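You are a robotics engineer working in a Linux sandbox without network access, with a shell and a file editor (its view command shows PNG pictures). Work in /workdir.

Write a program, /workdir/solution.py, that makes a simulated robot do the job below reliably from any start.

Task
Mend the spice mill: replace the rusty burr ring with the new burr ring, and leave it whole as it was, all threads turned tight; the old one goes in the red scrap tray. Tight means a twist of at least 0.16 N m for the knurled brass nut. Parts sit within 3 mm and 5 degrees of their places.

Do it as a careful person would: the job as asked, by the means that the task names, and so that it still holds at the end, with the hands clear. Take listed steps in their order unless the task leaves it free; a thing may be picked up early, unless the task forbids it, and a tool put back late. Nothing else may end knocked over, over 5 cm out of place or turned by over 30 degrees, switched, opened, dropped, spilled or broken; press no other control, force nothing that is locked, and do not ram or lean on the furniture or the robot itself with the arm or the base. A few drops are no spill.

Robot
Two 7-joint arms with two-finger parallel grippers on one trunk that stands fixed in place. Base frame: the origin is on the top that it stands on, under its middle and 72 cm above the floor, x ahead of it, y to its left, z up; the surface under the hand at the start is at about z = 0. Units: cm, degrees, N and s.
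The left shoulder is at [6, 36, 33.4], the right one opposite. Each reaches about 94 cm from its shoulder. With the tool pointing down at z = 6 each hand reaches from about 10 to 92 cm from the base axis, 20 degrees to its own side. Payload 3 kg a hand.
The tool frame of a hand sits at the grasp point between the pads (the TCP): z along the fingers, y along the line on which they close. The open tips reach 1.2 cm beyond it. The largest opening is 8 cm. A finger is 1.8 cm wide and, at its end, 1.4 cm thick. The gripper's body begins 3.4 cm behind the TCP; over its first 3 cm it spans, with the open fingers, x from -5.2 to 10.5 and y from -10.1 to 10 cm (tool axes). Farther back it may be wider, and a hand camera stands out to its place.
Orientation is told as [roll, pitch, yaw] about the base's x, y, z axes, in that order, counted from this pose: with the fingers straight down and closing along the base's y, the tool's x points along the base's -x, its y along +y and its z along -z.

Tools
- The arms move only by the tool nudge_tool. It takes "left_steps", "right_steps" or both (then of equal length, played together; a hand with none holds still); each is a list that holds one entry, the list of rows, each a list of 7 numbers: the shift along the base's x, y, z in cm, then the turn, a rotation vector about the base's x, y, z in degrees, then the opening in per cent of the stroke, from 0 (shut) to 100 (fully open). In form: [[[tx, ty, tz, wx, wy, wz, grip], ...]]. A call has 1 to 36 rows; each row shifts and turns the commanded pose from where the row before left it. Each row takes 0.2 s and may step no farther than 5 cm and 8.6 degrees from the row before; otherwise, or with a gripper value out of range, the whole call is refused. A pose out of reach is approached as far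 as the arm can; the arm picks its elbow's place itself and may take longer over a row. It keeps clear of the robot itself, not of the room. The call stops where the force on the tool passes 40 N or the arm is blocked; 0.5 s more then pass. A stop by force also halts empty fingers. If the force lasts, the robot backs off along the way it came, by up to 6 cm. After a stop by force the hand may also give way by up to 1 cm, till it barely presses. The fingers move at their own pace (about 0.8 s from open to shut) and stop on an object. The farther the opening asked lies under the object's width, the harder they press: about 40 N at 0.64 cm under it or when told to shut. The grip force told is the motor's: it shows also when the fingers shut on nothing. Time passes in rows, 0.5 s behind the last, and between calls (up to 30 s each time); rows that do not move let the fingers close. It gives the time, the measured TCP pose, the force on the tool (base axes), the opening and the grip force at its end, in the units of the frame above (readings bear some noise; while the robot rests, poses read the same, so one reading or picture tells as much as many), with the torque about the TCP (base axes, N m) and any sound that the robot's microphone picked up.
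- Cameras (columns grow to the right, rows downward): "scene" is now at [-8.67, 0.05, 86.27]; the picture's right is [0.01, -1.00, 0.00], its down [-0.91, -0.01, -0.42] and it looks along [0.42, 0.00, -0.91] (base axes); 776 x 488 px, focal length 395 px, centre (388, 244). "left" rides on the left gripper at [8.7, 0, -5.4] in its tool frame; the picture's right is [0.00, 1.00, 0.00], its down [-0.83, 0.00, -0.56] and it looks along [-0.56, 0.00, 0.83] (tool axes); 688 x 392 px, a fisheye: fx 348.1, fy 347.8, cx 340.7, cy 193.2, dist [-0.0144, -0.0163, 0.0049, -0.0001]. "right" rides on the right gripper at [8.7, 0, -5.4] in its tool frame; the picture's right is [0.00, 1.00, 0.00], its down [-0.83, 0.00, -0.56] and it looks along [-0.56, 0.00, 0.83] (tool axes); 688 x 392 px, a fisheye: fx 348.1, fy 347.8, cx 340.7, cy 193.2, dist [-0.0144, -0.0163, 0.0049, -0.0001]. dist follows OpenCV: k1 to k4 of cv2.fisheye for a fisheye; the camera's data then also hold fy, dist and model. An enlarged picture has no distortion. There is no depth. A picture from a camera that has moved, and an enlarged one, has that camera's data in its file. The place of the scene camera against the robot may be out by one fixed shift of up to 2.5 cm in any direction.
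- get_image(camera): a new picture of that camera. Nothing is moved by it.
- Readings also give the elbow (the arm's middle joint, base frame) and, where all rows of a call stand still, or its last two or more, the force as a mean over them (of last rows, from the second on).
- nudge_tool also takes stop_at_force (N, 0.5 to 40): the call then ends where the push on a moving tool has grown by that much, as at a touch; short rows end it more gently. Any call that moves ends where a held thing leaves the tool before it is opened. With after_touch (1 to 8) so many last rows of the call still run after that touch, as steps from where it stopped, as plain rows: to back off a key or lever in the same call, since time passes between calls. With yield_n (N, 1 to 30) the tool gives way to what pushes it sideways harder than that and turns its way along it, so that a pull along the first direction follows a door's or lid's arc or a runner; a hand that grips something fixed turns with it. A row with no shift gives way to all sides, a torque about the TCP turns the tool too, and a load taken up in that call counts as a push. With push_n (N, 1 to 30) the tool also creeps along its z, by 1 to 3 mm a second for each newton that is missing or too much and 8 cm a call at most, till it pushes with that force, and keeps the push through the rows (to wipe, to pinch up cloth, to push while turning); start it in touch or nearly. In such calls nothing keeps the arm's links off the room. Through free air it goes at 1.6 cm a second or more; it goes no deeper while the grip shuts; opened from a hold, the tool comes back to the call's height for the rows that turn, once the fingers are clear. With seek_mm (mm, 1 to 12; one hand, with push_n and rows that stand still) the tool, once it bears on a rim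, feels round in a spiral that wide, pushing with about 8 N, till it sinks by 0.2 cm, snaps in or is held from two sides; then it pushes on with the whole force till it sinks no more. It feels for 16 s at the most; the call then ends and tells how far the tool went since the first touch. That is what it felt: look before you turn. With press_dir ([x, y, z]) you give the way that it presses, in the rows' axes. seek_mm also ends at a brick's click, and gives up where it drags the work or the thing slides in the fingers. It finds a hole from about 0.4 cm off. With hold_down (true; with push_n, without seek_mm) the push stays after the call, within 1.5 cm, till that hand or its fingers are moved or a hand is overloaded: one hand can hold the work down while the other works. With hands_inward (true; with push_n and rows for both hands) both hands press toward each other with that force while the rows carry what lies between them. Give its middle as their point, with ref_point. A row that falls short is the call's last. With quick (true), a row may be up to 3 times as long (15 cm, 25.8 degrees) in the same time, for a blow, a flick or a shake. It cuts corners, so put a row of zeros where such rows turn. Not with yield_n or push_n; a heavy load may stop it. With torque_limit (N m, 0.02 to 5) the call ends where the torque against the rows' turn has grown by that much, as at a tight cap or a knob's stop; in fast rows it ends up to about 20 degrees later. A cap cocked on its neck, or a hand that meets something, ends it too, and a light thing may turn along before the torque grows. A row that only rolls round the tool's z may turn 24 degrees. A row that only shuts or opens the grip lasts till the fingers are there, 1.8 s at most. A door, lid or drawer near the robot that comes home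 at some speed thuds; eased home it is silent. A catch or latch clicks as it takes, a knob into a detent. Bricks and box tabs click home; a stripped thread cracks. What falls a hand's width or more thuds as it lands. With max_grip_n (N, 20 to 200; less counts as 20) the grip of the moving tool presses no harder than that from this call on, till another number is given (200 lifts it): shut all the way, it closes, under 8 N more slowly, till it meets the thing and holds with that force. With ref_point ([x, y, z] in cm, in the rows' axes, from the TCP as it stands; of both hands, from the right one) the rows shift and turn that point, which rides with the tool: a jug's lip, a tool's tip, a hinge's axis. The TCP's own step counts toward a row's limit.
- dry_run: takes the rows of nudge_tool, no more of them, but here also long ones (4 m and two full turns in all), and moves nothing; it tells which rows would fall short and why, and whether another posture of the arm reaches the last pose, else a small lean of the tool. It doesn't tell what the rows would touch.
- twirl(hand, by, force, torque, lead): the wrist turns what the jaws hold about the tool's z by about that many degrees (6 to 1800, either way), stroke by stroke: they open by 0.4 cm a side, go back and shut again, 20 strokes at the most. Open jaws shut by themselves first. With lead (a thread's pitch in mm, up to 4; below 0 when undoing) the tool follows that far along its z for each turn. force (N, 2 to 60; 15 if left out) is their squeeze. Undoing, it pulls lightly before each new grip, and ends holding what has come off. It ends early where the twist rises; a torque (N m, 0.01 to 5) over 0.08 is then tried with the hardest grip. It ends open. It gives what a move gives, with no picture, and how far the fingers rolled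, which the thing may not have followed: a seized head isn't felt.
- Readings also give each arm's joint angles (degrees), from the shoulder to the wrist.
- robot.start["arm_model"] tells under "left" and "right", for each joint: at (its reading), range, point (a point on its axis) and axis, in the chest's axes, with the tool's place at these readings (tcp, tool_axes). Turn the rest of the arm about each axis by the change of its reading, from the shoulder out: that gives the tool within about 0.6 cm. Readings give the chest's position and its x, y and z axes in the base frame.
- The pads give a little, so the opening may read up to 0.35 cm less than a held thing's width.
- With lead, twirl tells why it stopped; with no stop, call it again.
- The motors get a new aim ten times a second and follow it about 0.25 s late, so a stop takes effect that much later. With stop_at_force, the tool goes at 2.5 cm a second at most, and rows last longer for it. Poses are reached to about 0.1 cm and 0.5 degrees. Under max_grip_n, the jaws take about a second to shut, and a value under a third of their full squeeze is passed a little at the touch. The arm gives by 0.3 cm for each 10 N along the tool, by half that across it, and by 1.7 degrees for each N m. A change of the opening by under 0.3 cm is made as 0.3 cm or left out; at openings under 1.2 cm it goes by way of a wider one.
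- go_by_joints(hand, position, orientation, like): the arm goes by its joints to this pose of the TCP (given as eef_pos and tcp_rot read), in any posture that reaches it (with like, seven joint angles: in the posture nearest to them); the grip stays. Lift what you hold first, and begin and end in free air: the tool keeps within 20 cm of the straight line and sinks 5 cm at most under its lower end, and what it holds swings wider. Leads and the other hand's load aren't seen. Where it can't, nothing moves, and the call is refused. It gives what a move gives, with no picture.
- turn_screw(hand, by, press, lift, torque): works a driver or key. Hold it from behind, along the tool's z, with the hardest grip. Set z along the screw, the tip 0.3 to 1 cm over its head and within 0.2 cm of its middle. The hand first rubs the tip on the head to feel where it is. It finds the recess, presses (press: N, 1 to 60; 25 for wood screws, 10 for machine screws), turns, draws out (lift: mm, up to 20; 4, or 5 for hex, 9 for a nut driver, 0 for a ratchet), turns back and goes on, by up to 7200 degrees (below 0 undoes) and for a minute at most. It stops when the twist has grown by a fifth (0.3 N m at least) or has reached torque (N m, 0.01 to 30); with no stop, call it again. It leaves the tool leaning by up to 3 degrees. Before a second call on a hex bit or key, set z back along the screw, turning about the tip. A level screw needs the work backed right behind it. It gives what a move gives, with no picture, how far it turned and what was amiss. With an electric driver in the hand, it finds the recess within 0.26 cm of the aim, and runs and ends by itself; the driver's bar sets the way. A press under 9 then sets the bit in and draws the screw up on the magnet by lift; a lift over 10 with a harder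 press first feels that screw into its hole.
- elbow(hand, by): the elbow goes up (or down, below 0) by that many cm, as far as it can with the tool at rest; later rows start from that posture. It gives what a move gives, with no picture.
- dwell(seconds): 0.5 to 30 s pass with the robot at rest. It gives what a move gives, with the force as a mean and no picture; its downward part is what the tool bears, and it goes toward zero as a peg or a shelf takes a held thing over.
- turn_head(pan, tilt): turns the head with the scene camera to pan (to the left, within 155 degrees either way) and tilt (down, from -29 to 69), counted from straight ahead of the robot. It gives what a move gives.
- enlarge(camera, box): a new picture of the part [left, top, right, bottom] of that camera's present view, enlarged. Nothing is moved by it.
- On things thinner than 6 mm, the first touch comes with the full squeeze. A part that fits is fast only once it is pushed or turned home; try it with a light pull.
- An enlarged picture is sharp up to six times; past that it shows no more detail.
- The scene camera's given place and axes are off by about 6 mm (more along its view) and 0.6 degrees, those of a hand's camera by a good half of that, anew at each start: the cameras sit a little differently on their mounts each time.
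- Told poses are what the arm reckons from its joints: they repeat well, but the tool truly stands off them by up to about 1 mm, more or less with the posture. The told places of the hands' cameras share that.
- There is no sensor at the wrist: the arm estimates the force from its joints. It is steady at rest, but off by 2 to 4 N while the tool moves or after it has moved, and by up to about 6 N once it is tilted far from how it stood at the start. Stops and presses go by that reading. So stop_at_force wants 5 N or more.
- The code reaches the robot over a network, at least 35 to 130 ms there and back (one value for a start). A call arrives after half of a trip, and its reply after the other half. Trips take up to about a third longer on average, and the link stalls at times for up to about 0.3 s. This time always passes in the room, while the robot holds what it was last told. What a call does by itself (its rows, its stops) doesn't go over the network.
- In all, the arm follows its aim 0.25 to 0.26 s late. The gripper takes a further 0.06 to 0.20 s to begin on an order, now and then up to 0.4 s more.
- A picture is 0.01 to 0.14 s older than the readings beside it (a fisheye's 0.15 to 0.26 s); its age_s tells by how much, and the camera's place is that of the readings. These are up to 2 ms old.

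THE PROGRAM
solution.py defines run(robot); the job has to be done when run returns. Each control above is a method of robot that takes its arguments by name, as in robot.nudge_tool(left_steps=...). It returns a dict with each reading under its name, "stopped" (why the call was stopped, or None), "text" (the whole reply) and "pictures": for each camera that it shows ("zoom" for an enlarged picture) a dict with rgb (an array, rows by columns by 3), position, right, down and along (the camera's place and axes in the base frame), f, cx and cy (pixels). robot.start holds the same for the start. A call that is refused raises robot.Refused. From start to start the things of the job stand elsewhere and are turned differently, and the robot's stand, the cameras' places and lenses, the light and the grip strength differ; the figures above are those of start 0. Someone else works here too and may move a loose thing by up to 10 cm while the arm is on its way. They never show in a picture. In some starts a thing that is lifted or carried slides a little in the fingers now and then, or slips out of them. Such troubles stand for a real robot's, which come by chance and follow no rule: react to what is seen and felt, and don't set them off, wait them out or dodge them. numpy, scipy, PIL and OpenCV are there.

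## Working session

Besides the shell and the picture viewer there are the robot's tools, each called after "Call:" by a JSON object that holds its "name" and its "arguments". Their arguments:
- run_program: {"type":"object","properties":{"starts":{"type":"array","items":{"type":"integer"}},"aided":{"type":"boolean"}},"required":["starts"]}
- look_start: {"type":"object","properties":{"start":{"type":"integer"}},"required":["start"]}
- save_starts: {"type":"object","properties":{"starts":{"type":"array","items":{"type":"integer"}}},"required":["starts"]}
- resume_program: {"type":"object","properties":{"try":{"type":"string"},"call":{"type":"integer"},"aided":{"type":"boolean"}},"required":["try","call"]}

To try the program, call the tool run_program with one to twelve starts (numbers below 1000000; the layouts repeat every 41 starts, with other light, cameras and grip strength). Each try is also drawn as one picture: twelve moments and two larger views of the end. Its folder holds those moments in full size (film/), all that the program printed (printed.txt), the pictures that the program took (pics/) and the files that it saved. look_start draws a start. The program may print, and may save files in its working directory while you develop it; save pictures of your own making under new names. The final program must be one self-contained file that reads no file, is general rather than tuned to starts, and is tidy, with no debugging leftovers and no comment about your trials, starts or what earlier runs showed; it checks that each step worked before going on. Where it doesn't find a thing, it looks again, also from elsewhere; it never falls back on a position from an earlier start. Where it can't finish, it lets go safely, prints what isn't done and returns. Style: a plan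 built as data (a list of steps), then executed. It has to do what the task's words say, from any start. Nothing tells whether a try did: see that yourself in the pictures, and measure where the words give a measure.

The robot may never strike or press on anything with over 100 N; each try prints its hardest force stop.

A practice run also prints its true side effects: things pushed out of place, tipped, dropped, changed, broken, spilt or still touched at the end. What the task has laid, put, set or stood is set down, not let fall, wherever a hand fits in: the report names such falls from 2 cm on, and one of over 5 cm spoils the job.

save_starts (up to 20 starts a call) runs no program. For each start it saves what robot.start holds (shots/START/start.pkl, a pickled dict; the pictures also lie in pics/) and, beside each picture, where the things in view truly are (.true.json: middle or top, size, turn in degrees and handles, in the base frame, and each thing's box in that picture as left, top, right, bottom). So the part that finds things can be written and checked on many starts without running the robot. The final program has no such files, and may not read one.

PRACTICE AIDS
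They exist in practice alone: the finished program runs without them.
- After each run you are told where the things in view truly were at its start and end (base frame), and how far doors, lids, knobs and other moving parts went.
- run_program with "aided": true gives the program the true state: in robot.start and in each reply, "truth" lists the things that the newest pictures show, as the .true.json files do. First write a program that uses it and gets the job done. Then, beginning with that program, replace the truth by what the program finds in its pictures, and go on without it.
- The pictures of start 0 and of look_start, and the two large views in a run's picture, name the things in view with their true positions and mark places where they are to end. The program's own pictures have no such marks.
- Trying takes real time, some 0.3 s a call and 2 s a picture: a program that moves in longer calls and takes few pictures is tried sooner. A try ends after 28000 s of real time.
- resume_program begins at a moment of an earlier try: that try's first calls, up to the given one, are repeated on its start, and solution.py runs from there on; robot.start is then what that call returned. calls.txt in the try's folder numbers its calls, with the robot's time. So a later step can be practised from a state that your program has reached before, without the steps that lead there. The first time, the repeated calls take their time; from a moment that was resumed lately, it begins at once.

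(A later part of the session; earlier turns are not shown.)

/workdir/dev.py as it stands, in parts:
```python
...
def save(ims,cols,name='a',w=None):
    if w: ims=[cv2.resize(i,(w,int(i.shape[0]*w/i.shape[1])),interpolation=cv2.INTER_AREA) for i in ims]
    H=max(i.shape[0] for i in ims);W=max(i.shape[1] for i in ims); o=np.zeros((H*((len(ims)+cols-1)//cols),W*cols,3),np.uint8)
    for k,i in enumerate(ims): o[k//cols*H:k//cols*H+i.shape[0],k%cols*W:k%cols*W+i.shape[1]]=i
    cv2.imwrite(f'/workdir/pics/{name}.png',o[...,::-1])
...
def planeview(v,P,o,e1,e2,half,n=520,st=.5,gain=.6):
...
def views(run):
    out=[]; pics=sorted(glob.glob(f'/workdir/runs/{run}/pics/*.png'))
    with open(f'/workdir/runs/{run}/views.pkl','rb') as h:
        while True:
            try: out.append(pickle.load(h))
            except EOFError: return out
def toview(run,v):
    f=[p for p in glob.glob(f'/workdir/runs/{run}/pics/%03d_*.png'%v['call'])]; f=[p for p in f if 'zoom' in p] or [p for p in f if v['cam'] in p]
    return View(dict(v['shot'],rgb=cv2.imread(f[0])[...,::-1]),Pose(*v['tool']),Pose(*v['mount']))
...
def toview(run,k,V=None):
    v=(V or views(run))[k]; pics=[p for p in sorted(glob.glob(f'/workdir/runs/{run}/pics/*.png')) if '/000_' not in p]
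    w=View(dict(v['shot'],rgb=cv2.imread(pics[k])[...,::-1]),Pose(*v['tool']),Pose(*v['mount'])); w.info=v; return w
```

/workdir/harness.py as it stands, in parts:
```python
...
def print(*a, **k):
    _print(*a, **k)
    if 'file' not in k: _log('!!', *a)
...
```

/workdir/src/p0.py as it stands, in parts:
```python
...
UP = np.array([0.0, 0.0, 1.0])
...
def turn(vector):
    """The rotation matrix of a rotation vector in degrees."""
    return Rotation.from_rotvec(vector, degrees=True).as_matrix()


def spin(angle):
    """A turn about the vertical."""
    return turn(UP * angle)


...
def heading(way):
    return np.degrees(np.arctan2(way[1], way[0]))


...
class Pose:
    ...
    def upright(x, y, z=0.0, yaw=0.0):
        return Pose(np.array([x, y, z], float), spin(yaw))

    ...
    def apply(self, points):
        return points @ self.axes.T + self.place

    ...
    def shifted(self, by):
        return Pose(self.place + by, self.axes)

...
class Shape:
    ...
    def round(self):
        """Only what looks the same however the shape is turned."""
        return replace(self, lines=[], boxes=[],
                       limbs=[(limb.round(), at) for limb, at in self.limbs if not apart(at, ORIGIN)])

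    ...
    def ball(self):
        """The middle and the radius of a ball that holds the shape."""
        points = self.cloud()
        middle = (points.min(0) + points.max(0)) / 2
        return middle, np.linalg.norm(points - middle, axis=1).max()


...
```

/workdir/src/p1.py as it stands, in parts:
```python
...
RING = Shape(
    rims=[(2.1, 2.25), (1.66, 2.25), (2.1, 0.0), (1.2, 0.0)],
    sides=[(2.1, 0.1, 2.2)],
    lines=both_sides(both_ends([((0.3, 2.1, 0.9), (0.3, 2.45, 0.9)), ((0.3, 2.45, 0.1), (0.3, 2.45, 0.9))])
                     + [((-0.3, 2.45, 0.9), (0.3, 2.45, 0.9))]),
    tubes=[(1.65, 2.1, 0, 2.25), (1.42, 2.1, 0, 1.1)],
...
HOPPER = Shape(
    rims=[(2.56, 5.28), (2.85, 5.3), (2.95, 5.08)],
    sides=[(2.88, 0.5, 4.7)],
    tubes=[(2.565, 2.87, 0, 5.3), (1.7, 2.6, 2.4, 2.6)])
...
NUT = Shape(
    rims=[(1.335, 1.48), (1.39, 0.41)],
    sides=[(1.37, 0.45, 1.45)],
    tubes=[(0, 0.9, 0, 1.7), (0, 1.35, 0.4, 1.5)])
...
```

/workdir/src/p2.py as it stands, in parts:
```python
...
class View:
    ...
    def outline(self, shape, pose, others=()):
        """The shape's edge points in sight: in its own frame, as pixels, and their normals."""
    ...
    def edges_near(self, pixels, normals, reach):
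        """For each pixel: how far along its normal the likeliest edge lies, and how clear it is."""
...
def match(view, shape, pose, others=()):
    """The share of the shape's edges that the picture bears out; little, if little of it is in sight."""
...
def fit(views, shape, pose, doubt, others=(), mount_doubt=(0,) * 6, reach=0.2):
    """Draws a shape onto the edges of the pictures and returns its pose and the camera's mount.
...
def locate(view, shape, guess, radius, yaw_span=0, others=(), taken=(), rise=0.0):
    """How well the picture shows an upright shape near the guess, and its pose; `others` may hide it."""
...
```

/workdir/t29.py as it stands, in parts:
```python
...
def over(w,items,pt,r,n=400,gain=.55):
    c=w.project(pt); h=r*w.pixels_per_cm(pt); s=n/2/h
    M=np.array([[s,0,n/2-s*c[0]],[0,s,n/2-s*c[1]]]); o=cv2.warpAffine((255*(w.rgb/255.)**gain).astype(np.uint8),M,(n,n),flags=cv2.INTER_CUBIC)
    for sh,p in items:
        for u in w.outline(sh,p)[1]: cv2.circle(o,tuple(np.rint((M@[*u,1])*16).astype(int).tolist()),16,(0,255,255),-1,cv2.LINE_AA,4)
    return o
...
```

```bash
cd /workdir; cat dev.py | head -70; cat t29.py | head -40; cat harness.py; ls runs/025_start153 runs/025_start153/pics | head -90
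```

```text
import json,pickle,glob,sys,time
for _f in sorted(glob.glob('/workdir/src/p*.py')): exec(compile(open(_f).read(),_f,'exec'))
def shot(f):
    c={k:np.array(v) if isinstance(v,list) else v for k,v in json.load(open(f[:-4]+'.json')).items()}
    c['rgb']=cv2.imread(f)[...,::-1]; return c
def draw(view,items,others=(),gain=.7,col=((0,255,255),(255,0,255),(0,0,255),(255,255,255)),up=1):
    o=(255*(view.rgb/255.)**gain).astype(np.uint8); o=cv2.resize(o,None,fx=up,fy=up,interpolation=cv2.INTER_CUBIC)
    for i,(s,p) in enumerate(items):
        for u in view.outline(s,p,[x for x in items if x[0] is not s]+list(others))[1]:
            cv2.circle(o,tuple(np.rint(((u+.5)*up-.5)*16).astype(int).tolist()),16,col[i%4],-1,cv2.LINE_AA,4)
    return o
def save(ims,cols,name='a',w=None):
    if w: ims=[cv2.resize(i,(w,int(i.shape[0]*w/i.shape[1])),interpolation=cv2.INTER_AREA) for i in ims]
    H=max(i.shape[0] for i in ims);W=max(i.shape[1] for i in ims); o=np.zeros((H*((len(ims)+cols-1)//cols),W*cols,3),np.uint8)
    for k,i in enumerate(ims): o[k//cols*H:k//cols*H+i.shape[0],k%cols*W:k%cols*W+i.shape[1]]=i
    cv2.imwrite(f'/workdir/pics/{name}.png',o[...,::-1])
np.set_printoptions(precision=3,suppress=True,linewidth=160)

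def RPY(r): return Rotation.from_euler('xyz',r,degrees=True).as_matrix()@TOOL_DOWN
NOM=Pose(np.array([8.7,0,-5.4]),np.column_stack([[0,1,0],[-.8257,0,-.5642],[-.5642,0,.8257]]))
def dm(m,n=NOM): d=n.inverse()@m; return np.r_[d.place,Rotation.from_matrix(d.axes).as_rotvec(degrees=True)]
def toolof(r,h): return Pose(np.array(r[h+'_eef_pos']),RPY(r[h+'_tcp_rot']))
M0=NOM@Pose(np.array([.118,.15,-.168]),turn([.013,-.226,-.243]))
def old(name):
    c=shot(glob.glob('/workdir/runs/%s_start0/pics/%s*.png'%tuple(name.split('/')))[0]); return View(c,View(c).mount@NOM.inverse(),M0)
def planeview(v,P,o,e1,e2,half,n=520,st=.5,gain=.6):
    a=np.linspace(-half,half,n); g=lattice(-a,a); o,e1,e2=map(np.array,(o,e1,e2)); px=v.project(P.apply(o+g[:,1:]*e1+g[:,:1]*e2)).reshape(n,n,2).astype(np.float32)
    im=(255*(cv2.remap(v.rgb,px,None,cv2.INTER_CUBIC)/255.)**gain).astype(np.uint8); c1,c2=o@e1,o@e2
    for x in np.arange(np.ceil((c1-half)/st)*st,c1+half,st):
        for y in np.arange(np.ceil((c2-half)/st)*st,c2+half,st):
            u=(int((x-c1+half)/2/half*n),int((half-y+c2)/2/half*n)); cv2.circle(im,u,1,(255,0,255),-1); cv2.putText(im,'%.1f'%y,(0,u[1]),0,.4,(0,0,255))
        cv2.putText(im,'%.1f'%x,(u[0]-10,12),0,.4,(0,0,255))
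    return im

class _U(pickle.Unpickler):
    def persistent_load(s,n): return None if n=='#robot' else globals().get(n) or type(n,(),{})
def snap(f): return _U(open(f,'rb')).load()
def views(run):
    out=[]; pics=sorted(glob.glob(f'/workdir/runs/{run}/pics/*.png'))
    with open(f'/workdir/runs/{run}/views.pkl','rb') as h:
        while True:
            try: out.append(pickle.load(h))
            except EOFError: return out
def toview(run,v):
    f=[p for p in glob.glob(f'/workdir/runs/{run}/pics/%03d_*.png'%v['call'])]; f=[p for p in f if 'zoom' in p] or [p for p in f if v['cam'] in p]
    return View(dict(v['shot'],rgb=cv2.imread(f[0])[...,::-1]),Pose(*v['tool']),Pose(*v['mount']))
def P(t,z=0): return Pose.upright(*t.get('centre',t.get('top'))[:2],z,t['yaw'])
def toview(run,k,V=None):
    v=(V or views(run))[k]; pics=[p for p in sorted(glob.glob(f'/workdir/runs/{run}/pics/*.png')) if '/000_' not in p]
    w=View(dict(v['shot'],rgb=cv2.imread(pics[k])[...,::-1]),Pose(*v['tool']),Pose(*v['mount'])); w.info=v; return w
from dev import *
ims=[]
def crop(w,im,pt,r,n=400):
    c=w.project(pt); h=r*w.pixels_per_cm(pt); s=n/2/h
    return c,s
def over(w,items,pt,r,n=400,gain=.55):
    c=w.project(pt); h=r*w.pixels_per_cm(pt); s=n/2/h
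    M=np.array([[s,0,n/2-s*c[0]],[0,s,n/2-s*c[1]]]); o=cv2.warpAffine((255*(w.rgb/255.)**gain).astype(np.uint8),M,(n,n),flags=cv2.INTER_CUBIC)
    for sh,p in items:
        for u in w.outline(sh,p)[1]: cv2.circle(o,tuple(np.rint((M@[*u,1])*16).astype(int).tolist()),16,(0,255,255),-1,cv2.LINE_AA,4)
    return o
if __name__=='__main__':
  run='022_start153'; V=views(run); job=snap(f'runs/{run}/step3.pkl')[0]; m=job.hands[0].mount; mill=job.mill
  for k,v in enumerate(V):
    if 24<v['call']<=36:
        w=toview(run,k,V); w.mount=m; p=mill.raised(14.8); ims.append(over(w,[(CRANK,p)],p.apply(np.array([7,0,2])),3))
  run='022_start125'; V=views(run)
  for k in (46,47,48,49):
    w=toview(run,k,V); p=Pose.upright(9.6,.77,0,2)
    if k<49: p,_=fit([w],replace(CRANK,limbs=[]),locate(w,CRANK,p,1.5)[1],(.3,.3,0,0,0,3)); p0=p; print(p.place,p.yaw)
    p=p0; ims.append(over(w,[(CRANK,p)],p.apply(np.array([7,0,2])),3))
  save(ims,4)


# ======================= development harness (not part of the final program)
import pickle as _pk, time as _tm, io as _io, os as _os, sys as _sys, traceback as _tb
np.set_printoptions(precision=2, suppress=True, linewidth=200)
_G = globals(); _S = dict(calls=0, depth=0, truth={}, views=[])
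class _P(_pk.Pickler):
    def persistent_id(s, o):
        if isinstance(o, type) and _G.get(o.__name__) is o and o.__module__ == Job.__module__: return o.__name__
        if o is _S.get('robot'): return '#robot'
        for n in ('RING', 'HOPPER', 'CRANK', 'NUT', 'MILL', 'KNOB'):
            if o is _G[n]: return n
    def reducer_override(s, o):
        if _G.get(type(o).__name__) is type(o) and type(o).__module__ == Job.__module__ and not isinstance(o, type):
            d = dict(o.__dict__)
            if type(o) is View: d['tone'] = None; d['maps'] = {}
            return object.__new__, (type(o),), d
        return NotImplemented
class _U(_pk.Unpickler):
    def persistent_load(s, n): return _S.get('robot') if n == '#robot' else _G[n]
def _dump(o, f):
    with open(f, 'wb') as h: _P(h).dump(o)
def _log(*a):
    with open('log.txt', 'a') as f: print(*a, file=f)
def _fp(p): return '(%.2f %.2f %.2f|%.1f^%.1f)' % (*p.place, p.yaw, min(p.lean, 180 - p.lean)) if isinstance(p, Pose) else str(p)
_call = Link.call
def _logged(self, control, **a):
    before = _tm.process_time() - _S.get('cpu', _tm.process_time())
    try: r = _call(self, control, **a)
    except Setback as e: _log('  REFUSED', e, np.round(a.get('position', 0), 1), np.round(a.get('like', 0))); raise
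    _S['calls'] += 1
    _S['cpu'] = _tm.process_time()
    if control == 'twirl' and not _S.get('keys'): _S['keys'] = 1; _log('keys', [k for k in r if not k.startswith(('left', 'right'))])
    for t in r.get('truth') or []: _S['truth'][t['name']] = t
    h = a.get('hand') or ('left' if 'left_steps' in a else 'right' if 'right_steps' in a else None)
    if h and control != 'dry_run':
        opt = {k: v for k, v in a.items() if k in ('stop_at_force', 'seek_mm', 'by', 'push_n', 'yield_n')}
        ex = [l for l in r['text'].split('\n') if 'joints allow' not in l and not l.startswith(('left_', 'right_', 'chest', 'head pan', 'time', 'truth', 'stops so far'))]
        _log('  #%d t%.0f' % (_S['calls'], r['time']), 'cpu%.1f' % before if before > 1 else '', control[:5], h[0], opt or '', r[h + '_eef_pos'], r[h + '_tcp_rot'], 'F', r[h + '_contact_force'], 'gap', r[h + '_finger_gap'],
             ('q %s d%.0f' % (np.round(r[h + '_joint angles']).astype(int), np.abs(r[h + '_joint angles'] - a['like']).max())) if 'like' in a else '', ' | '.join(ex)[:260])
    elif control in ('enlarge', 'get_image'): _log('  #%d' % _S['calls'], control, a['camera'])
    return r
Link.call = _logged
def _wrapf(name, show):
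    f = _G[name]
    def g(*a, **k):
        _S['depth'] += 1
        try: r = f(*a, **k)
        finally: _S['depth'] -= 1
        if not _S['depth']: _log('     ', name, show(a, r))
        return r
    _G[name] = g
_wrapf('locate', lambda a, r: '%s r%s -> %s q %.2f' % (_fp(a[2]), a[3], _fp(r[1]), r[0]))
_wrapf('locate_tipped', lambda a, r: 'lean %.0f r%s -> %s q %.2f' % (a[2].lean, a[4], _fp(r[1]), r[0]))
_wrapf('fit', lambda a, r: '%s -> %s' % (_fp(a[2]), _fp(r[0])))
_wrapf('match', lambda a, r: '%.2f' % r)
_wrapf('spot_tray', lambda a, r: '%.2f %s' % (r[0], _fp(r[1])))
_wrapf('mount_from_fingers', lambda a, r: r.place)
def _wrapm(cls, name):
    f = getattr(cls, name)
    def g(self, *a, **k):
        _log('>', name, *[getattr(x, 'name', _fp(x) if isinstance(x, Pose) else x if isinstance(x, str) else '') for x in a])
        r = f(self, *a, **k)
        if name == 'check_hold' and a[0].load: _log('      hold: tcp in part', (lambda g: '%s tilt %.1f' % (_fp(g), np.degrees(np.arcsin(g.axes[2, 0]))))(a[0].hold.inverse()))
        return r
    setattr(cls, name, g)
for _n in ('pick', 'park', 'set_down', 'insert', 'check_hold', 'gauge', 'hunt', 'bring', 'recover', 'check_seat', 'check_tray', 'tighten'):
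    if hasattr(Job, _n): _wrapm(Job, _n)
def _keep(name):
    f = getattr(Camera, name)
    def g(self, *a, **k):
        v = f(self, *a, **k)
        with open('views.pkl', 'ab') as h: _pk.dump(dict(call=_S['calls'], cam=self.name, tool=(v.tool.place, v.tool.axes), mount=(v.mount.place, v.mount.axes), shot={k: x for k, x in v.shot.items() if k != 'rgb'}, gap=getattr(self, 'gap', 0), load=(self.load.name, self.held.place, self.held.axes) if getattr(self, 'load', None) else None, truth=dict(_S['truth'])), h)
        return v
    setattr(Camera, name, g)
_keep('picture'); _keep('close_up')
def _truth():
    _log('   truth', *['%s %s %s%s;' % (n[:9], t.get('centre', t.get('top')), t['yaw'], '^%s' % t['tilt'] if t.get('tilt') else '') for n, t in _S['truth'].items()])
def _upgrade(job):
    old, job.parts = job.parts, make_parts()
    for n, p in job.parts.items():
        for k in ('pose', 'on_mill', 'fitted', 'astray', 'trail'): setattr(p, k, getattr(old[n], k))
    for h in job.hands: h.arm = Arm(job.link.readings, h.name); h.width = getattr(h, 'width', 0)
    job.body = [*MAST, *(h.arm.base for h in job.hands)]
    job.walls = [(WALL, p) for _, p in job.walls]
def run(robot):
    _S['robot'] = robot; first = 0
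    if robot.start['time'] < 1:
        job = Job(robot)
        for t in robot.start.get('truth') or []: _S['truth'][t['name']] = t
    else:
        with open(RESUME, 'rb') as h: job, first, _S['calls'] = _U(h).load()
        job.link.readings.update(robot.start); _upgrade(job); _S['resumed'] = True
        for t in robot.start.get('truth') or []: _S['truth'][t['name']] = t
    for done, step in list(enumerate(PLAN))[first:]:
        _dump((job, done, _S['calls']), 'step%d.pkl' % done); _log('==', done, step[0], 'calls', _S['calls']); _truth()
        if done >= STOP: return
        if done in HOOKS and (_S.get('resumed') or not RESUME) and HOOKS[done](job): return
        try: ok = attempt(job, *step)
        except Exception: _log(_tb.format_exc()); raise
        if not ok:
            print('NOT DONE at', step[0])
            give_up(job, PLAN[done:])
            return
    _truth(); print('done', job.link.readings['time'])
_print = print
def print(*a, **k):
    _print(*a, **k)
    if 'file' not in k: _log('!!', *a)
RESUME, STOP, HOOKS = None, 99, {}
runs/025_start153:
calls.txt
film
film.png
inverted.pkl
log.txt
pics
printed.txt
solution.py
step7.pkl
tipped.pkl
views.pkl

runs/025_start153/pics:
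183_zoom.json
183_zoom.png
190_zoom.json
190_zoom.png
193_zoom.json
193_zoom.png
198_zoom.json
198_zoom.png
202_zoom.json
202_zoom.png
208_zoom.json
208_zoom.png
212_zoom.json
212_zoom.png
215_zoom.json
215_zoom.png
221_zoom.json
221_zoom.png
225_zoom.json
225_zoom.png
231_zoom.json
231_zoom.png
237_zoom.json
237_zoom.png
240_zoom.json
240_zoom.png
245_zoom.json
245_zoom.png
248_zoom.json
248_zoom.png
255_zoom.json
255_zoom.png
260_zoom.json
260_zoom.png
262_zoom.json
262_zoom.png
264_zoom.json
264_zoom.png
266_zoom.json
266_zoom.png
268_zoom.json
268_zoom.png
270_zoom.json
270_zoom.png
272_zoom.json
272_zoom.png
274_zoom.json
274_zoom.png
276_zoom.json
276_zoom.png
278_zoom.json
278_zoom.png
280_zoom.json
280_zoom.png
282_zoom.json
282_zoom.png
289_zoom.json
289_zoom.png
294_zoom.json
294_zoom.png
299_zoom.json
299_zoom.png
310_zoom.json
310_zoom.png
313_zoom.json
313_zoom.png
319_zoom.json
319_zoom.png
324_zoom.json
324_zoom.png
330_zoom.json
330_zoom.png
335_zoom.json
335_zoom.png
337_zoom.json
337_zoom.png
```

```bash
cd /workdir; cat > t40.py <<'E'
from t29 import *
run='025_start153'; V=views(run)
for k,v in enumerate(V): print(k,v['call'],v['cam'],v['load'][0] if v['load'] else '',end=' | ')
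print(); print(V[-1]['truth'])
E
python t40.py
```

```text
0 168 left  | 1 171 left  | 2 176 left nut | 3 179 left nut | 4 185 left  | 5 189 left  | 6 192 left  | 7 197 left new ring | 8 201 left new ring | 9 207 left  | 10 212 left  | 11 215 left  | 12 220 left hopper | 13 223 left hopper | 14 229 left  | 15 234 left  | 16 236 left  | 17 238 left  | 18 240 left  | 19 242 right  | 20 244 right  | 21 246 right  | 22 248 right  | 23 250 scene  | 24 252 scene  | 25 254 scene  | 26 256 scene  | 27 262 right  | 28 267 right  | 29 272 right  | 30 281 left  | 31 284 left  | 32 289 left new ring | 33 294 left new ring | 34 300 left  | 35 305 left  | 36 307 left  | 37 309 left  | 38 311 left  | 39 313 right  | 40 315 right  | 41 317 right  | 42 319 right  | 43 321 scene  | 44 323 scene  | 45 325 scene  | 46 327 scene  | 
{'green spice mill': {'name': 'green spice mill', 'centre': [21.8, -23.8, 8.6], 'size': [12.0, 12.0, 17.3], 'yaw': 2.0, 'tilt': 0, 'foot_top_z': [0.0, 17.3]}, 'new burr ring': {'name': 'new burr ring', 'centre': [12.7, -1.8, 1.1], 'size': [4.2, 4.9, 2.2], 'yaw': 105.0, 'tilt': 180, 'foot_top_z': [0.0, 2.3]}, 'brass hopper': {'name': 'brass hopper', 'centre': [33.2, -26.1, 2.9], 'size': [5.8, 5.8, 5.3], 'yaw': 89.0, 'tilt': 90, 'foot_top_z': [-1.1, 6.9]}, 'steel crank': {'name': 'steel crank', 'centre': [34.2, -6.1, 1.9], 'size': [10.0, 2.6, 3.8], 'yaw': 30.0, 'tilt': 0, 'foot_top_z': [0.0, 3.8]}, 'knurled brass nut': {'name': 'knurled brass nut', 'centre': [21.9, 1.2, 1.3], 'size': [2.8, 2.8, 1.9], 'yaw': 29.0, 'tilt': 90, 'foot_top_z': [-0.5, 3.1]}, 'rusty burr ring': {'name': 'rusty burr ring', 'centre': [61.5, -42.6, 1.5], 'size': [4.2, 4.9, 2.2], 'yaw': -96.0, 'tilt': 0, 'foot_top_z': [0.4, 2.7]}, 'scrap': {'name': 'scrap', 'top': [61.2, -42.7, 0.4], 'size':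 [10.4, 12.4], 'yaw': -78.0}, 'red scrap tray': {'name': 'red scrap tray', 'centre': [61.2, -42.7, 1.3], 'size': [11.0, 13.0, 2.5], 'yaw': -78.0, 'tilt': 0, 'foot_top_z': [0.0, 2.5]}, 'leaflet': {'name': 'leaflet', 'centre': [52.5, 4.6, 13.3], 'size': [42.0, 19.3, 26.5], 'yaw': -52.0, 'tilt': 0, 'foot_top_z': [0.0, 26.5]}}
```

```bash
cd /workdir; cat > t40.py <<'E'
from t29 import *
run='025_start153'; V=views(run)
C={'nut':(21.9,1.2,1.3),'ring':(21.2,-10.3,2.0),'hop':(33.2,-26.1,2.9),'inv':(12.7,-1.8,1.1)}
ims=[]
for k,n,r in [(4,'nut',2.5),(27,'nut',2.5),(28,'nut',2.5),(9,'ring',3.5),(30,'ring',3.5),(34,'inv',3.5),(14,'hop',5),(31,'ring',3.5)]:
    w=toview(run,k,V); ims.append(over(w,[],np.array(C[n]),r,n=380))
save(ims,4)
E
python t40.py
```

```text
(no output)
```

View /workdir/pics/a.png

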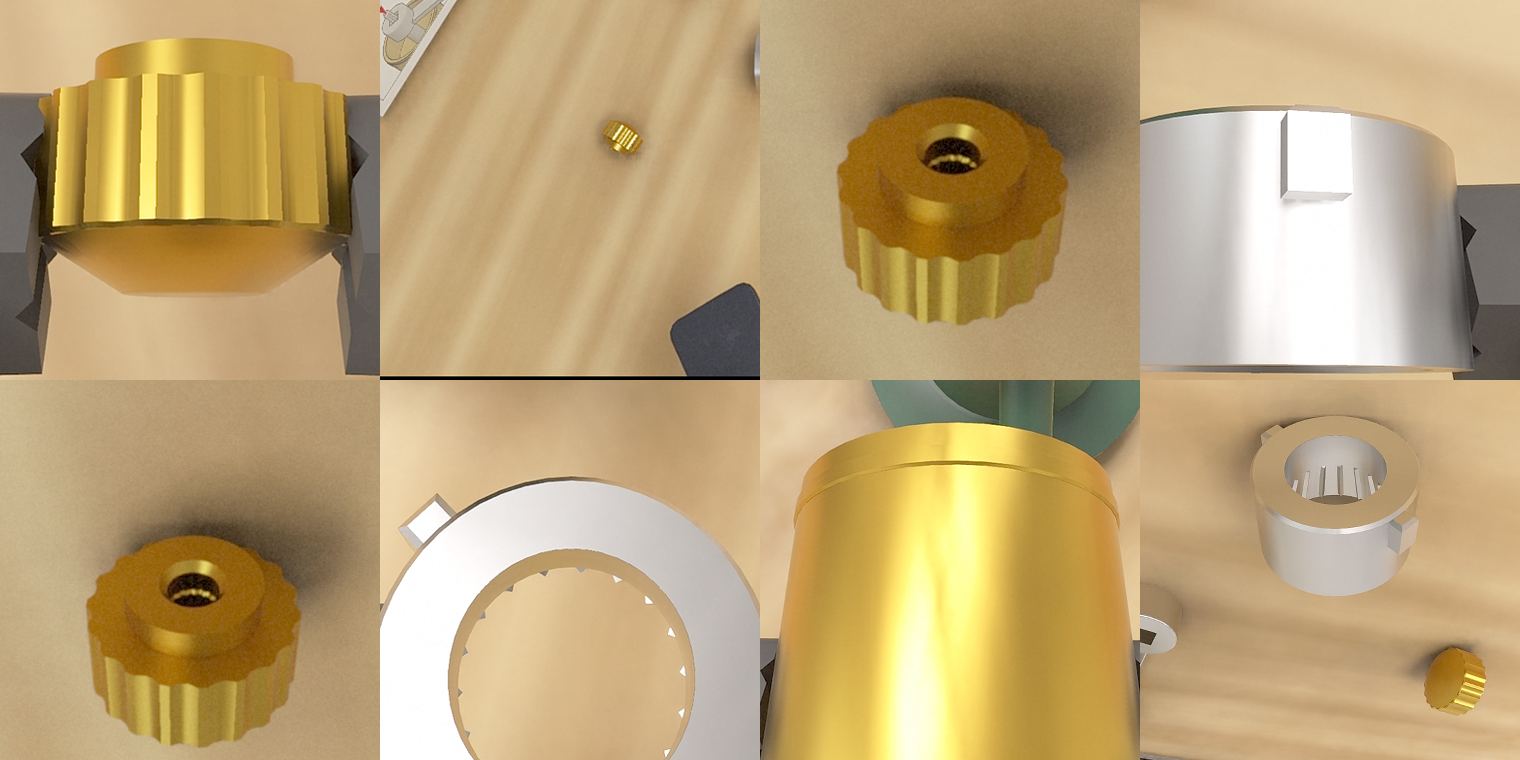

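```bash
cd /workdir; python - <<'E'
s=open('dev.py').read()
s=s.replace("v=(V or views(run))[k]; pics=[p for p in sorted(glob.glob(f'/workdir/runs/{run}/pics/*.png')) if '/000_' not in p]\n","V=V or views(run); v=V[k]; pics=[p for p in sorted(glob.glob(f'/workdir/runs/{run}/pics/*.png'),key=lambda p:(int(p.split('/')[-1].split('_')[0]),p)) if '/000_' not in p][-len(V):]\n")
open('dev.py','w').write(s)
E
cat > t40.py <<'E'
from t29 import *
run='025_start153'; V=views(run)
C={'nut':(21.9,1.2,1.3),'ring':(21.2,-10.3,2.0),'hop':(33.2,-26.1,2.9),'inv':(12.7,-1.8,1.1)}
ims=[]
def lying(shape,c,way):
    p=Pose(np.zeros(3),spin(way)@turn([0,90,0])); return p.shifted(np.array(c)-p.apply(shape.ball()[0]))
Ps={'nut':(NUT,Pose(np.array([21.4,2.1,1.35]),spin(-60)@turn([0,90,0]))),'ring':(RING.round(),lying(RING,C['ring'],60)),'hop':(HOPPER,lying(HOPPER,C['hop'],0)),'inv':(RING.round(),Pose(np.array([12.6,-1.8,2.25]),turn([0,180,0])))}
for k,n,r in [(4,'nut',2.5),(27,'nut',2.5),(28,'nut',2.5),(9,'ring',3.5),(30,'ring',3.5),(34,'inv',3.5),(14,'hop',5),(31,'ring',3.5)]:
    w=toview(run,k,V); s,p=Ps[n]; p,_=fit([w],s,p,(.3,.3,.2,0,0,3),reach=.3); print(k,p.place,heading(p.axes[:,2]),match(w,s,p)); ims.append(over(w,[(s,p)],np.array(C[n]),r,n=380))
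save(ims,4)
E
python t40.py
```

```text
4 [21.343  2.119  1.549] -59.90720794754395 0.8739277081466257
27 [21.563  1.97   1.411] -59.60623583183477 0.7344423464096718
28 [21.452  2.159  1.551] -60.41998826262055 0.764150583509165
9 [ 20.655 -11.333   1.996] 60.25132371303486 0.7131772480427645
30 [ 20.654 -11.28    2.036] 62.099165479739675 0.5766580680668476
34 [12.575 -1.778  1.912] 0.007561468963829086 0.8196977086937411
14 [ 30.445 -26.028   2.935] -0.9174919295746995 0.7876367724506532
31 [ 20.745 -11.125   2.01 ] 60.93245836011753 0.674739557871663
```

View /workdir/pics/a.png

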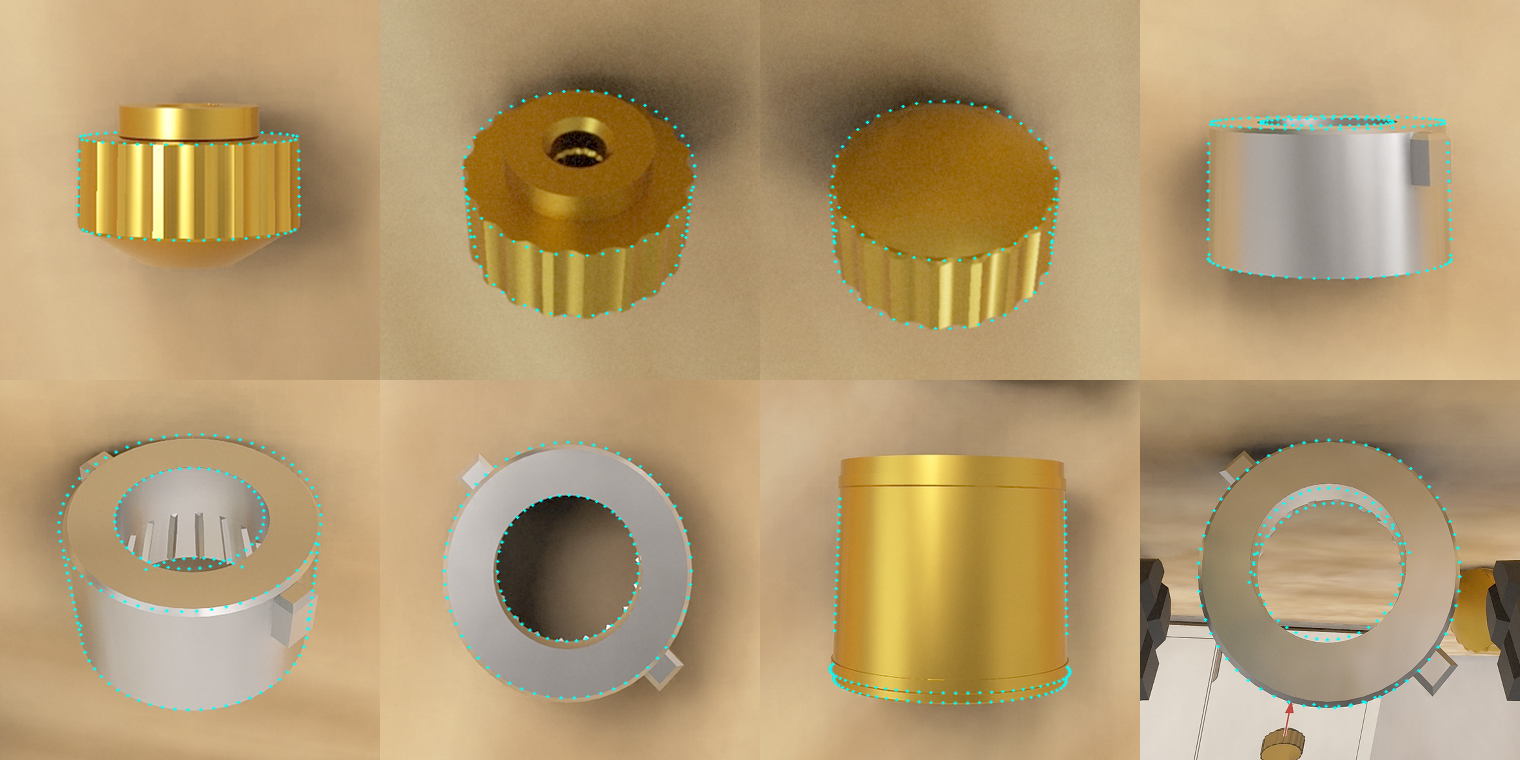

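```bash
cd /workdir; cat > t41.py <<'E'
from t29 import *
run='025_start153'; V=views(run)
hop=Pose(np.array([30.5,-26.03,2.935]),spin(-.9)@turn([0,90,0]))
ims=[]
for k in (17,21,25,14):
    w=toview(run,k,V); ims.append(over(w,[],hop.apply(UP*2.6),4.5,n=380))
for k in (10,11,12,13):
    w=toview(run,k,V); p=Pose.upright(37.08,-25.95) if k<12 else Pose(*V[k]['load'][1:]); ims.append(over(w,[(HOPPER,p)],p.apply(UP*3),4.5,n=380))
save(ims,4)
w=toview(run,14,V); im=planeview(w,hop,[0,0,2.65],[0,0,1],[0,1,0],3.5,n=700); 
w=toview(run,4,V); nut=Pose(np.array([21.343,2.119,1.549]),spin(-59.9)@turn([0,90,0])); im2=planeview(w,nut,[0,0,1],[0,0,1],[0,1,0],1.75,n=700,st=.25); save([im,im2],2,'b')
E
python t41.py
```

```text
(no output)
```

View /workdir/pics/a.png

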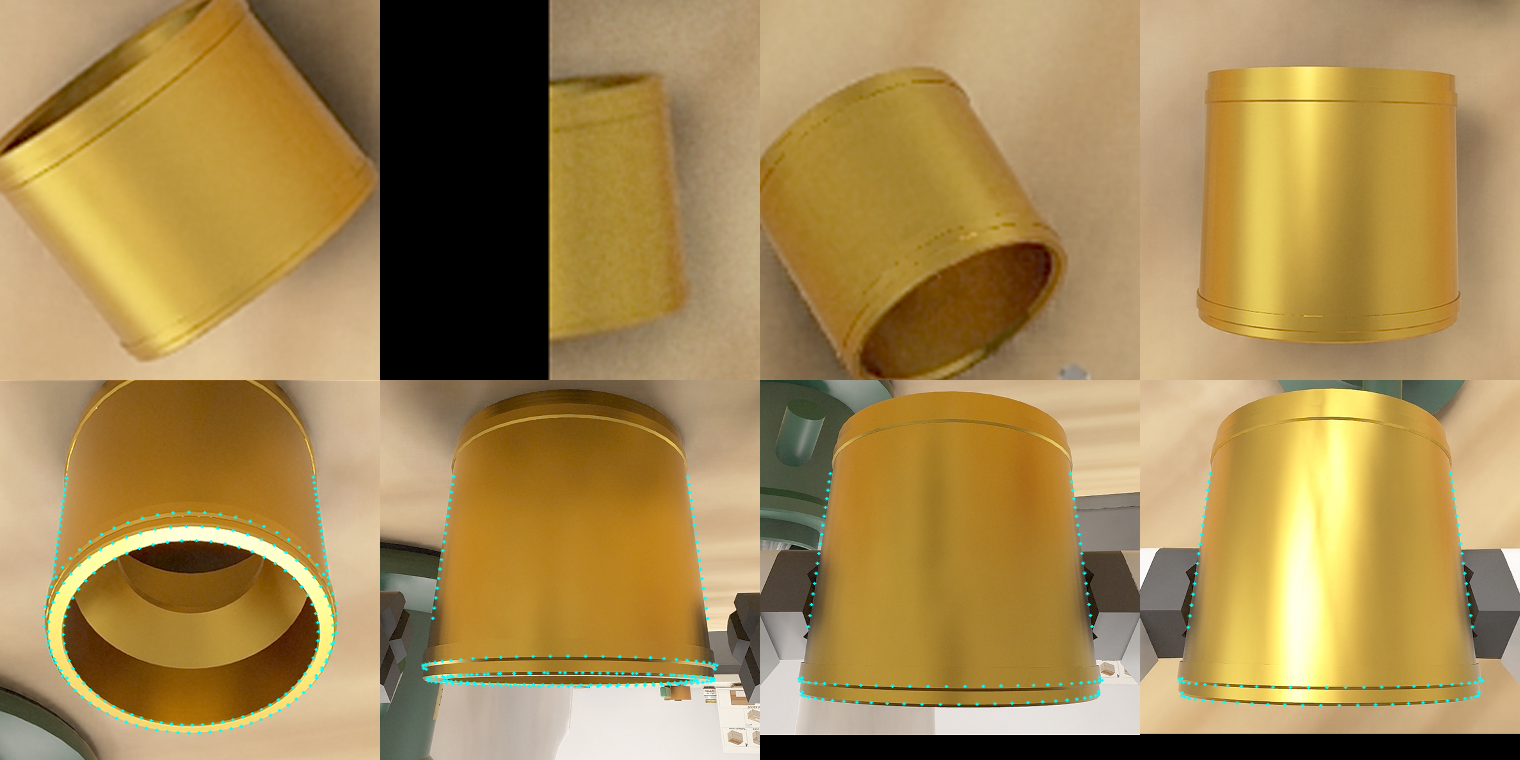

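View /workdir/pics/b.png

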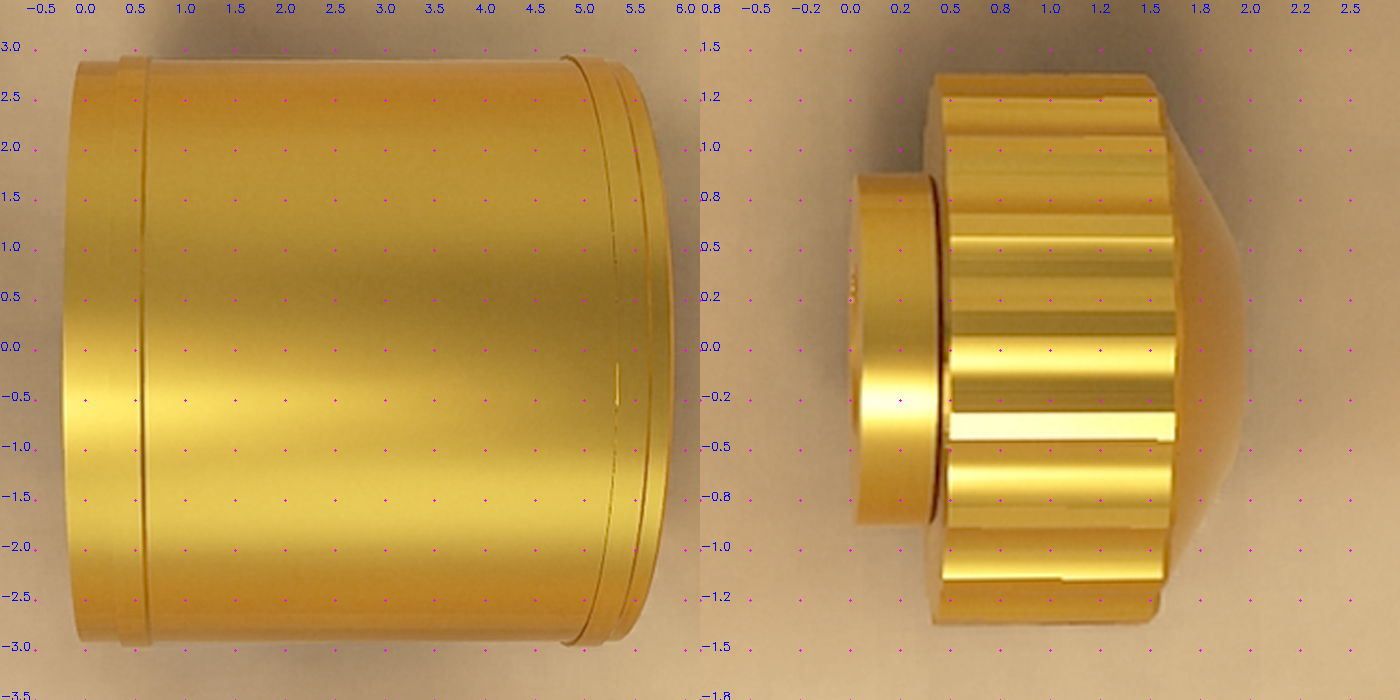

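```bash
cd /workdir; cat > t42.py <<'E'
from t29 import *
run='025_start153'; V=views(run)
def scan(w,base,p,rs,zs,top=6):
    res=[]
    for r in rs:
        for z in zs:
            s=replace(base,rims=[(r,z)],sides=[],lines=[]); _,px,n=w.outline(s,p)
            if len(px)<10: continue
            off,cl=w.edges_near(px,n,3); res.append((np.sum(cl*np.exp(-.5*(off/1.0)**2))/max(len(px),20),round(r,2),round(z,2),len(px)))
    res.sort(reverse=True); out=[]
    for a in res:
        if all(np.hypot(a[1]-b[1],a[2]-b[2])>.12 for b in out): out.append(a)
        if len(out)>=top: break
    print([(round(float(a[0]),2),float(a[1]),float(a[2]),a[3]) for a in out])
w=toview(run,10,V); p=locate(w,HOPPER,Pose.upright(37.08,-25.95),1)[1]; p.place[2]=0; print(p.place)
thin=replace(HOPPER,tubes=HOPPER.tubes[:1])
scan(w,thin,p,[2.56],np.arange(2,5,.02)); scan(w,thin,p,np.arange(1.5,2,.03),np.arange(1.5,3.5,.03)); scan(w,thin,p,[2.88,2.93],np.arange(-.2,1,.02))
for r2,ks in (('024_start189',None),):
    VV=views(r2); print([(k,v['call'],v['load'][0]) for k,v in enumerate(VV) if v['load']])
w=toview(run,27,V); p=Pose(np.array([21.563,1.97,1.411]),spin(-59.6)@turn([0,90,0])); scan(w,NUT,p,np.arange(.2,1,.02),[0]); scan(w,NUT,p,np.arange(.2,1,.02),[0.4])
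w=toview(run,30,V); p=Pose(np.array([20.654,-11.28,2.036]),spin(62)@turn([0,90,0])); scan(w,RING,p,np.arange(1,2.3,.02),[0])
w=toview(run,34,V); p=Pose(np.array([12.575,-1.778,2.25]),turn([0,180,0])); p,_=fit([w],replace(RING.round(),rims=[(2.1,.1),(1.2,0)]),p,(.3,.3,0,0,0,0)); print(p.place); scan(w,RING,p,np.arange(1,2.3,.02),[0])
E
python t42.py
```

```text
[ 37.085 -25.952   0.   ]
[(0.98, 2.56, 3.54, 31), (0.09, 2.56, 4.98, 41), (0.07, 2.56, 2.4, 27), (0.07, 2.56, 3.66, 33), (0.07, 2.56, 3.2, 31), (0.07, 2.56, 4.22, 35)]
[(0.82, 1.65, 2.58, 27), (0.69, 1.56, 2.67, 28), (0.62, 1.74, 2.46, 26), (0.5, 1.83, 2.37, 25), (0.41, 1.5, 2.79, 29), (0.41, 1.92, 2.28, 25)]
[(0.72, 2.88, 0.64, 23), (0.71, 2.93, 0.76, 26), (0.67, 2.88, -0.08, 18), (0.64, 2.88, 0.46, 22), (0.59, 2.93, 0.14, 20), (0.45, 2.88, 0.32, 20)]
[(14, 54, 'nut'), (15, 58, 'nut'), (19, 77, 'crank'), (20, 81, 'crank'), (24, 100, 'hopper'), (25, 104, 'hopper'), (29, 123, 'rusty ring'), (30, 128, 'rusty ring'), (31, 131, 'rusty ring'), (35, 150, 'new ring'), (36, 155, 'new ring'), (37, 157, 'new ring'), (38, 160, 'new ring'), (42, 179, 'hopper'), (43, 183, 'hopper'), (44, 185, 'hopper'), (45, 188, 'hopper'), (49, 208, 'crank'), (50, 213, 'crank'), (51, 215, 'crank'), (52, 218, 'crank'), (56, 237, 'nut'), (57, 241, 'nut'), (58, 243, 'nut'), (59, 246, 'nut')]
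[(0.55, 0.42, 0.0, 35), (0.41, 0.22, 0.0, 33), (0.41, 0.88, 0.0, 42), (0.06, 0.58, 0.0, 38), (0.05, 0.74, 0.0, 40)]
[(0.22, 0.88, 0.4, 23)]
[(0.5, 1.2, 0.0, 46), (0.4, 1.98, 0.0, 57), (0.27, 2.1, 0.0, 59), (0.2, 2.24, 0.0, 61), (0.14, 1.32, 0.0, 48), (0.09, 1.0, 0.0, 44)]
[12.588 -1.8    2.25 ]
[(0.74, 2.08, 0.0, 59), (0.67, 1.24, 0.0, 47), (0.11, 1.1, 0.0, 45), (0.03, 2.22, 0.0, 61), (0.02, 1.96, 0.0, 57), (0.01, 1.4, 0.0, 49)]
```

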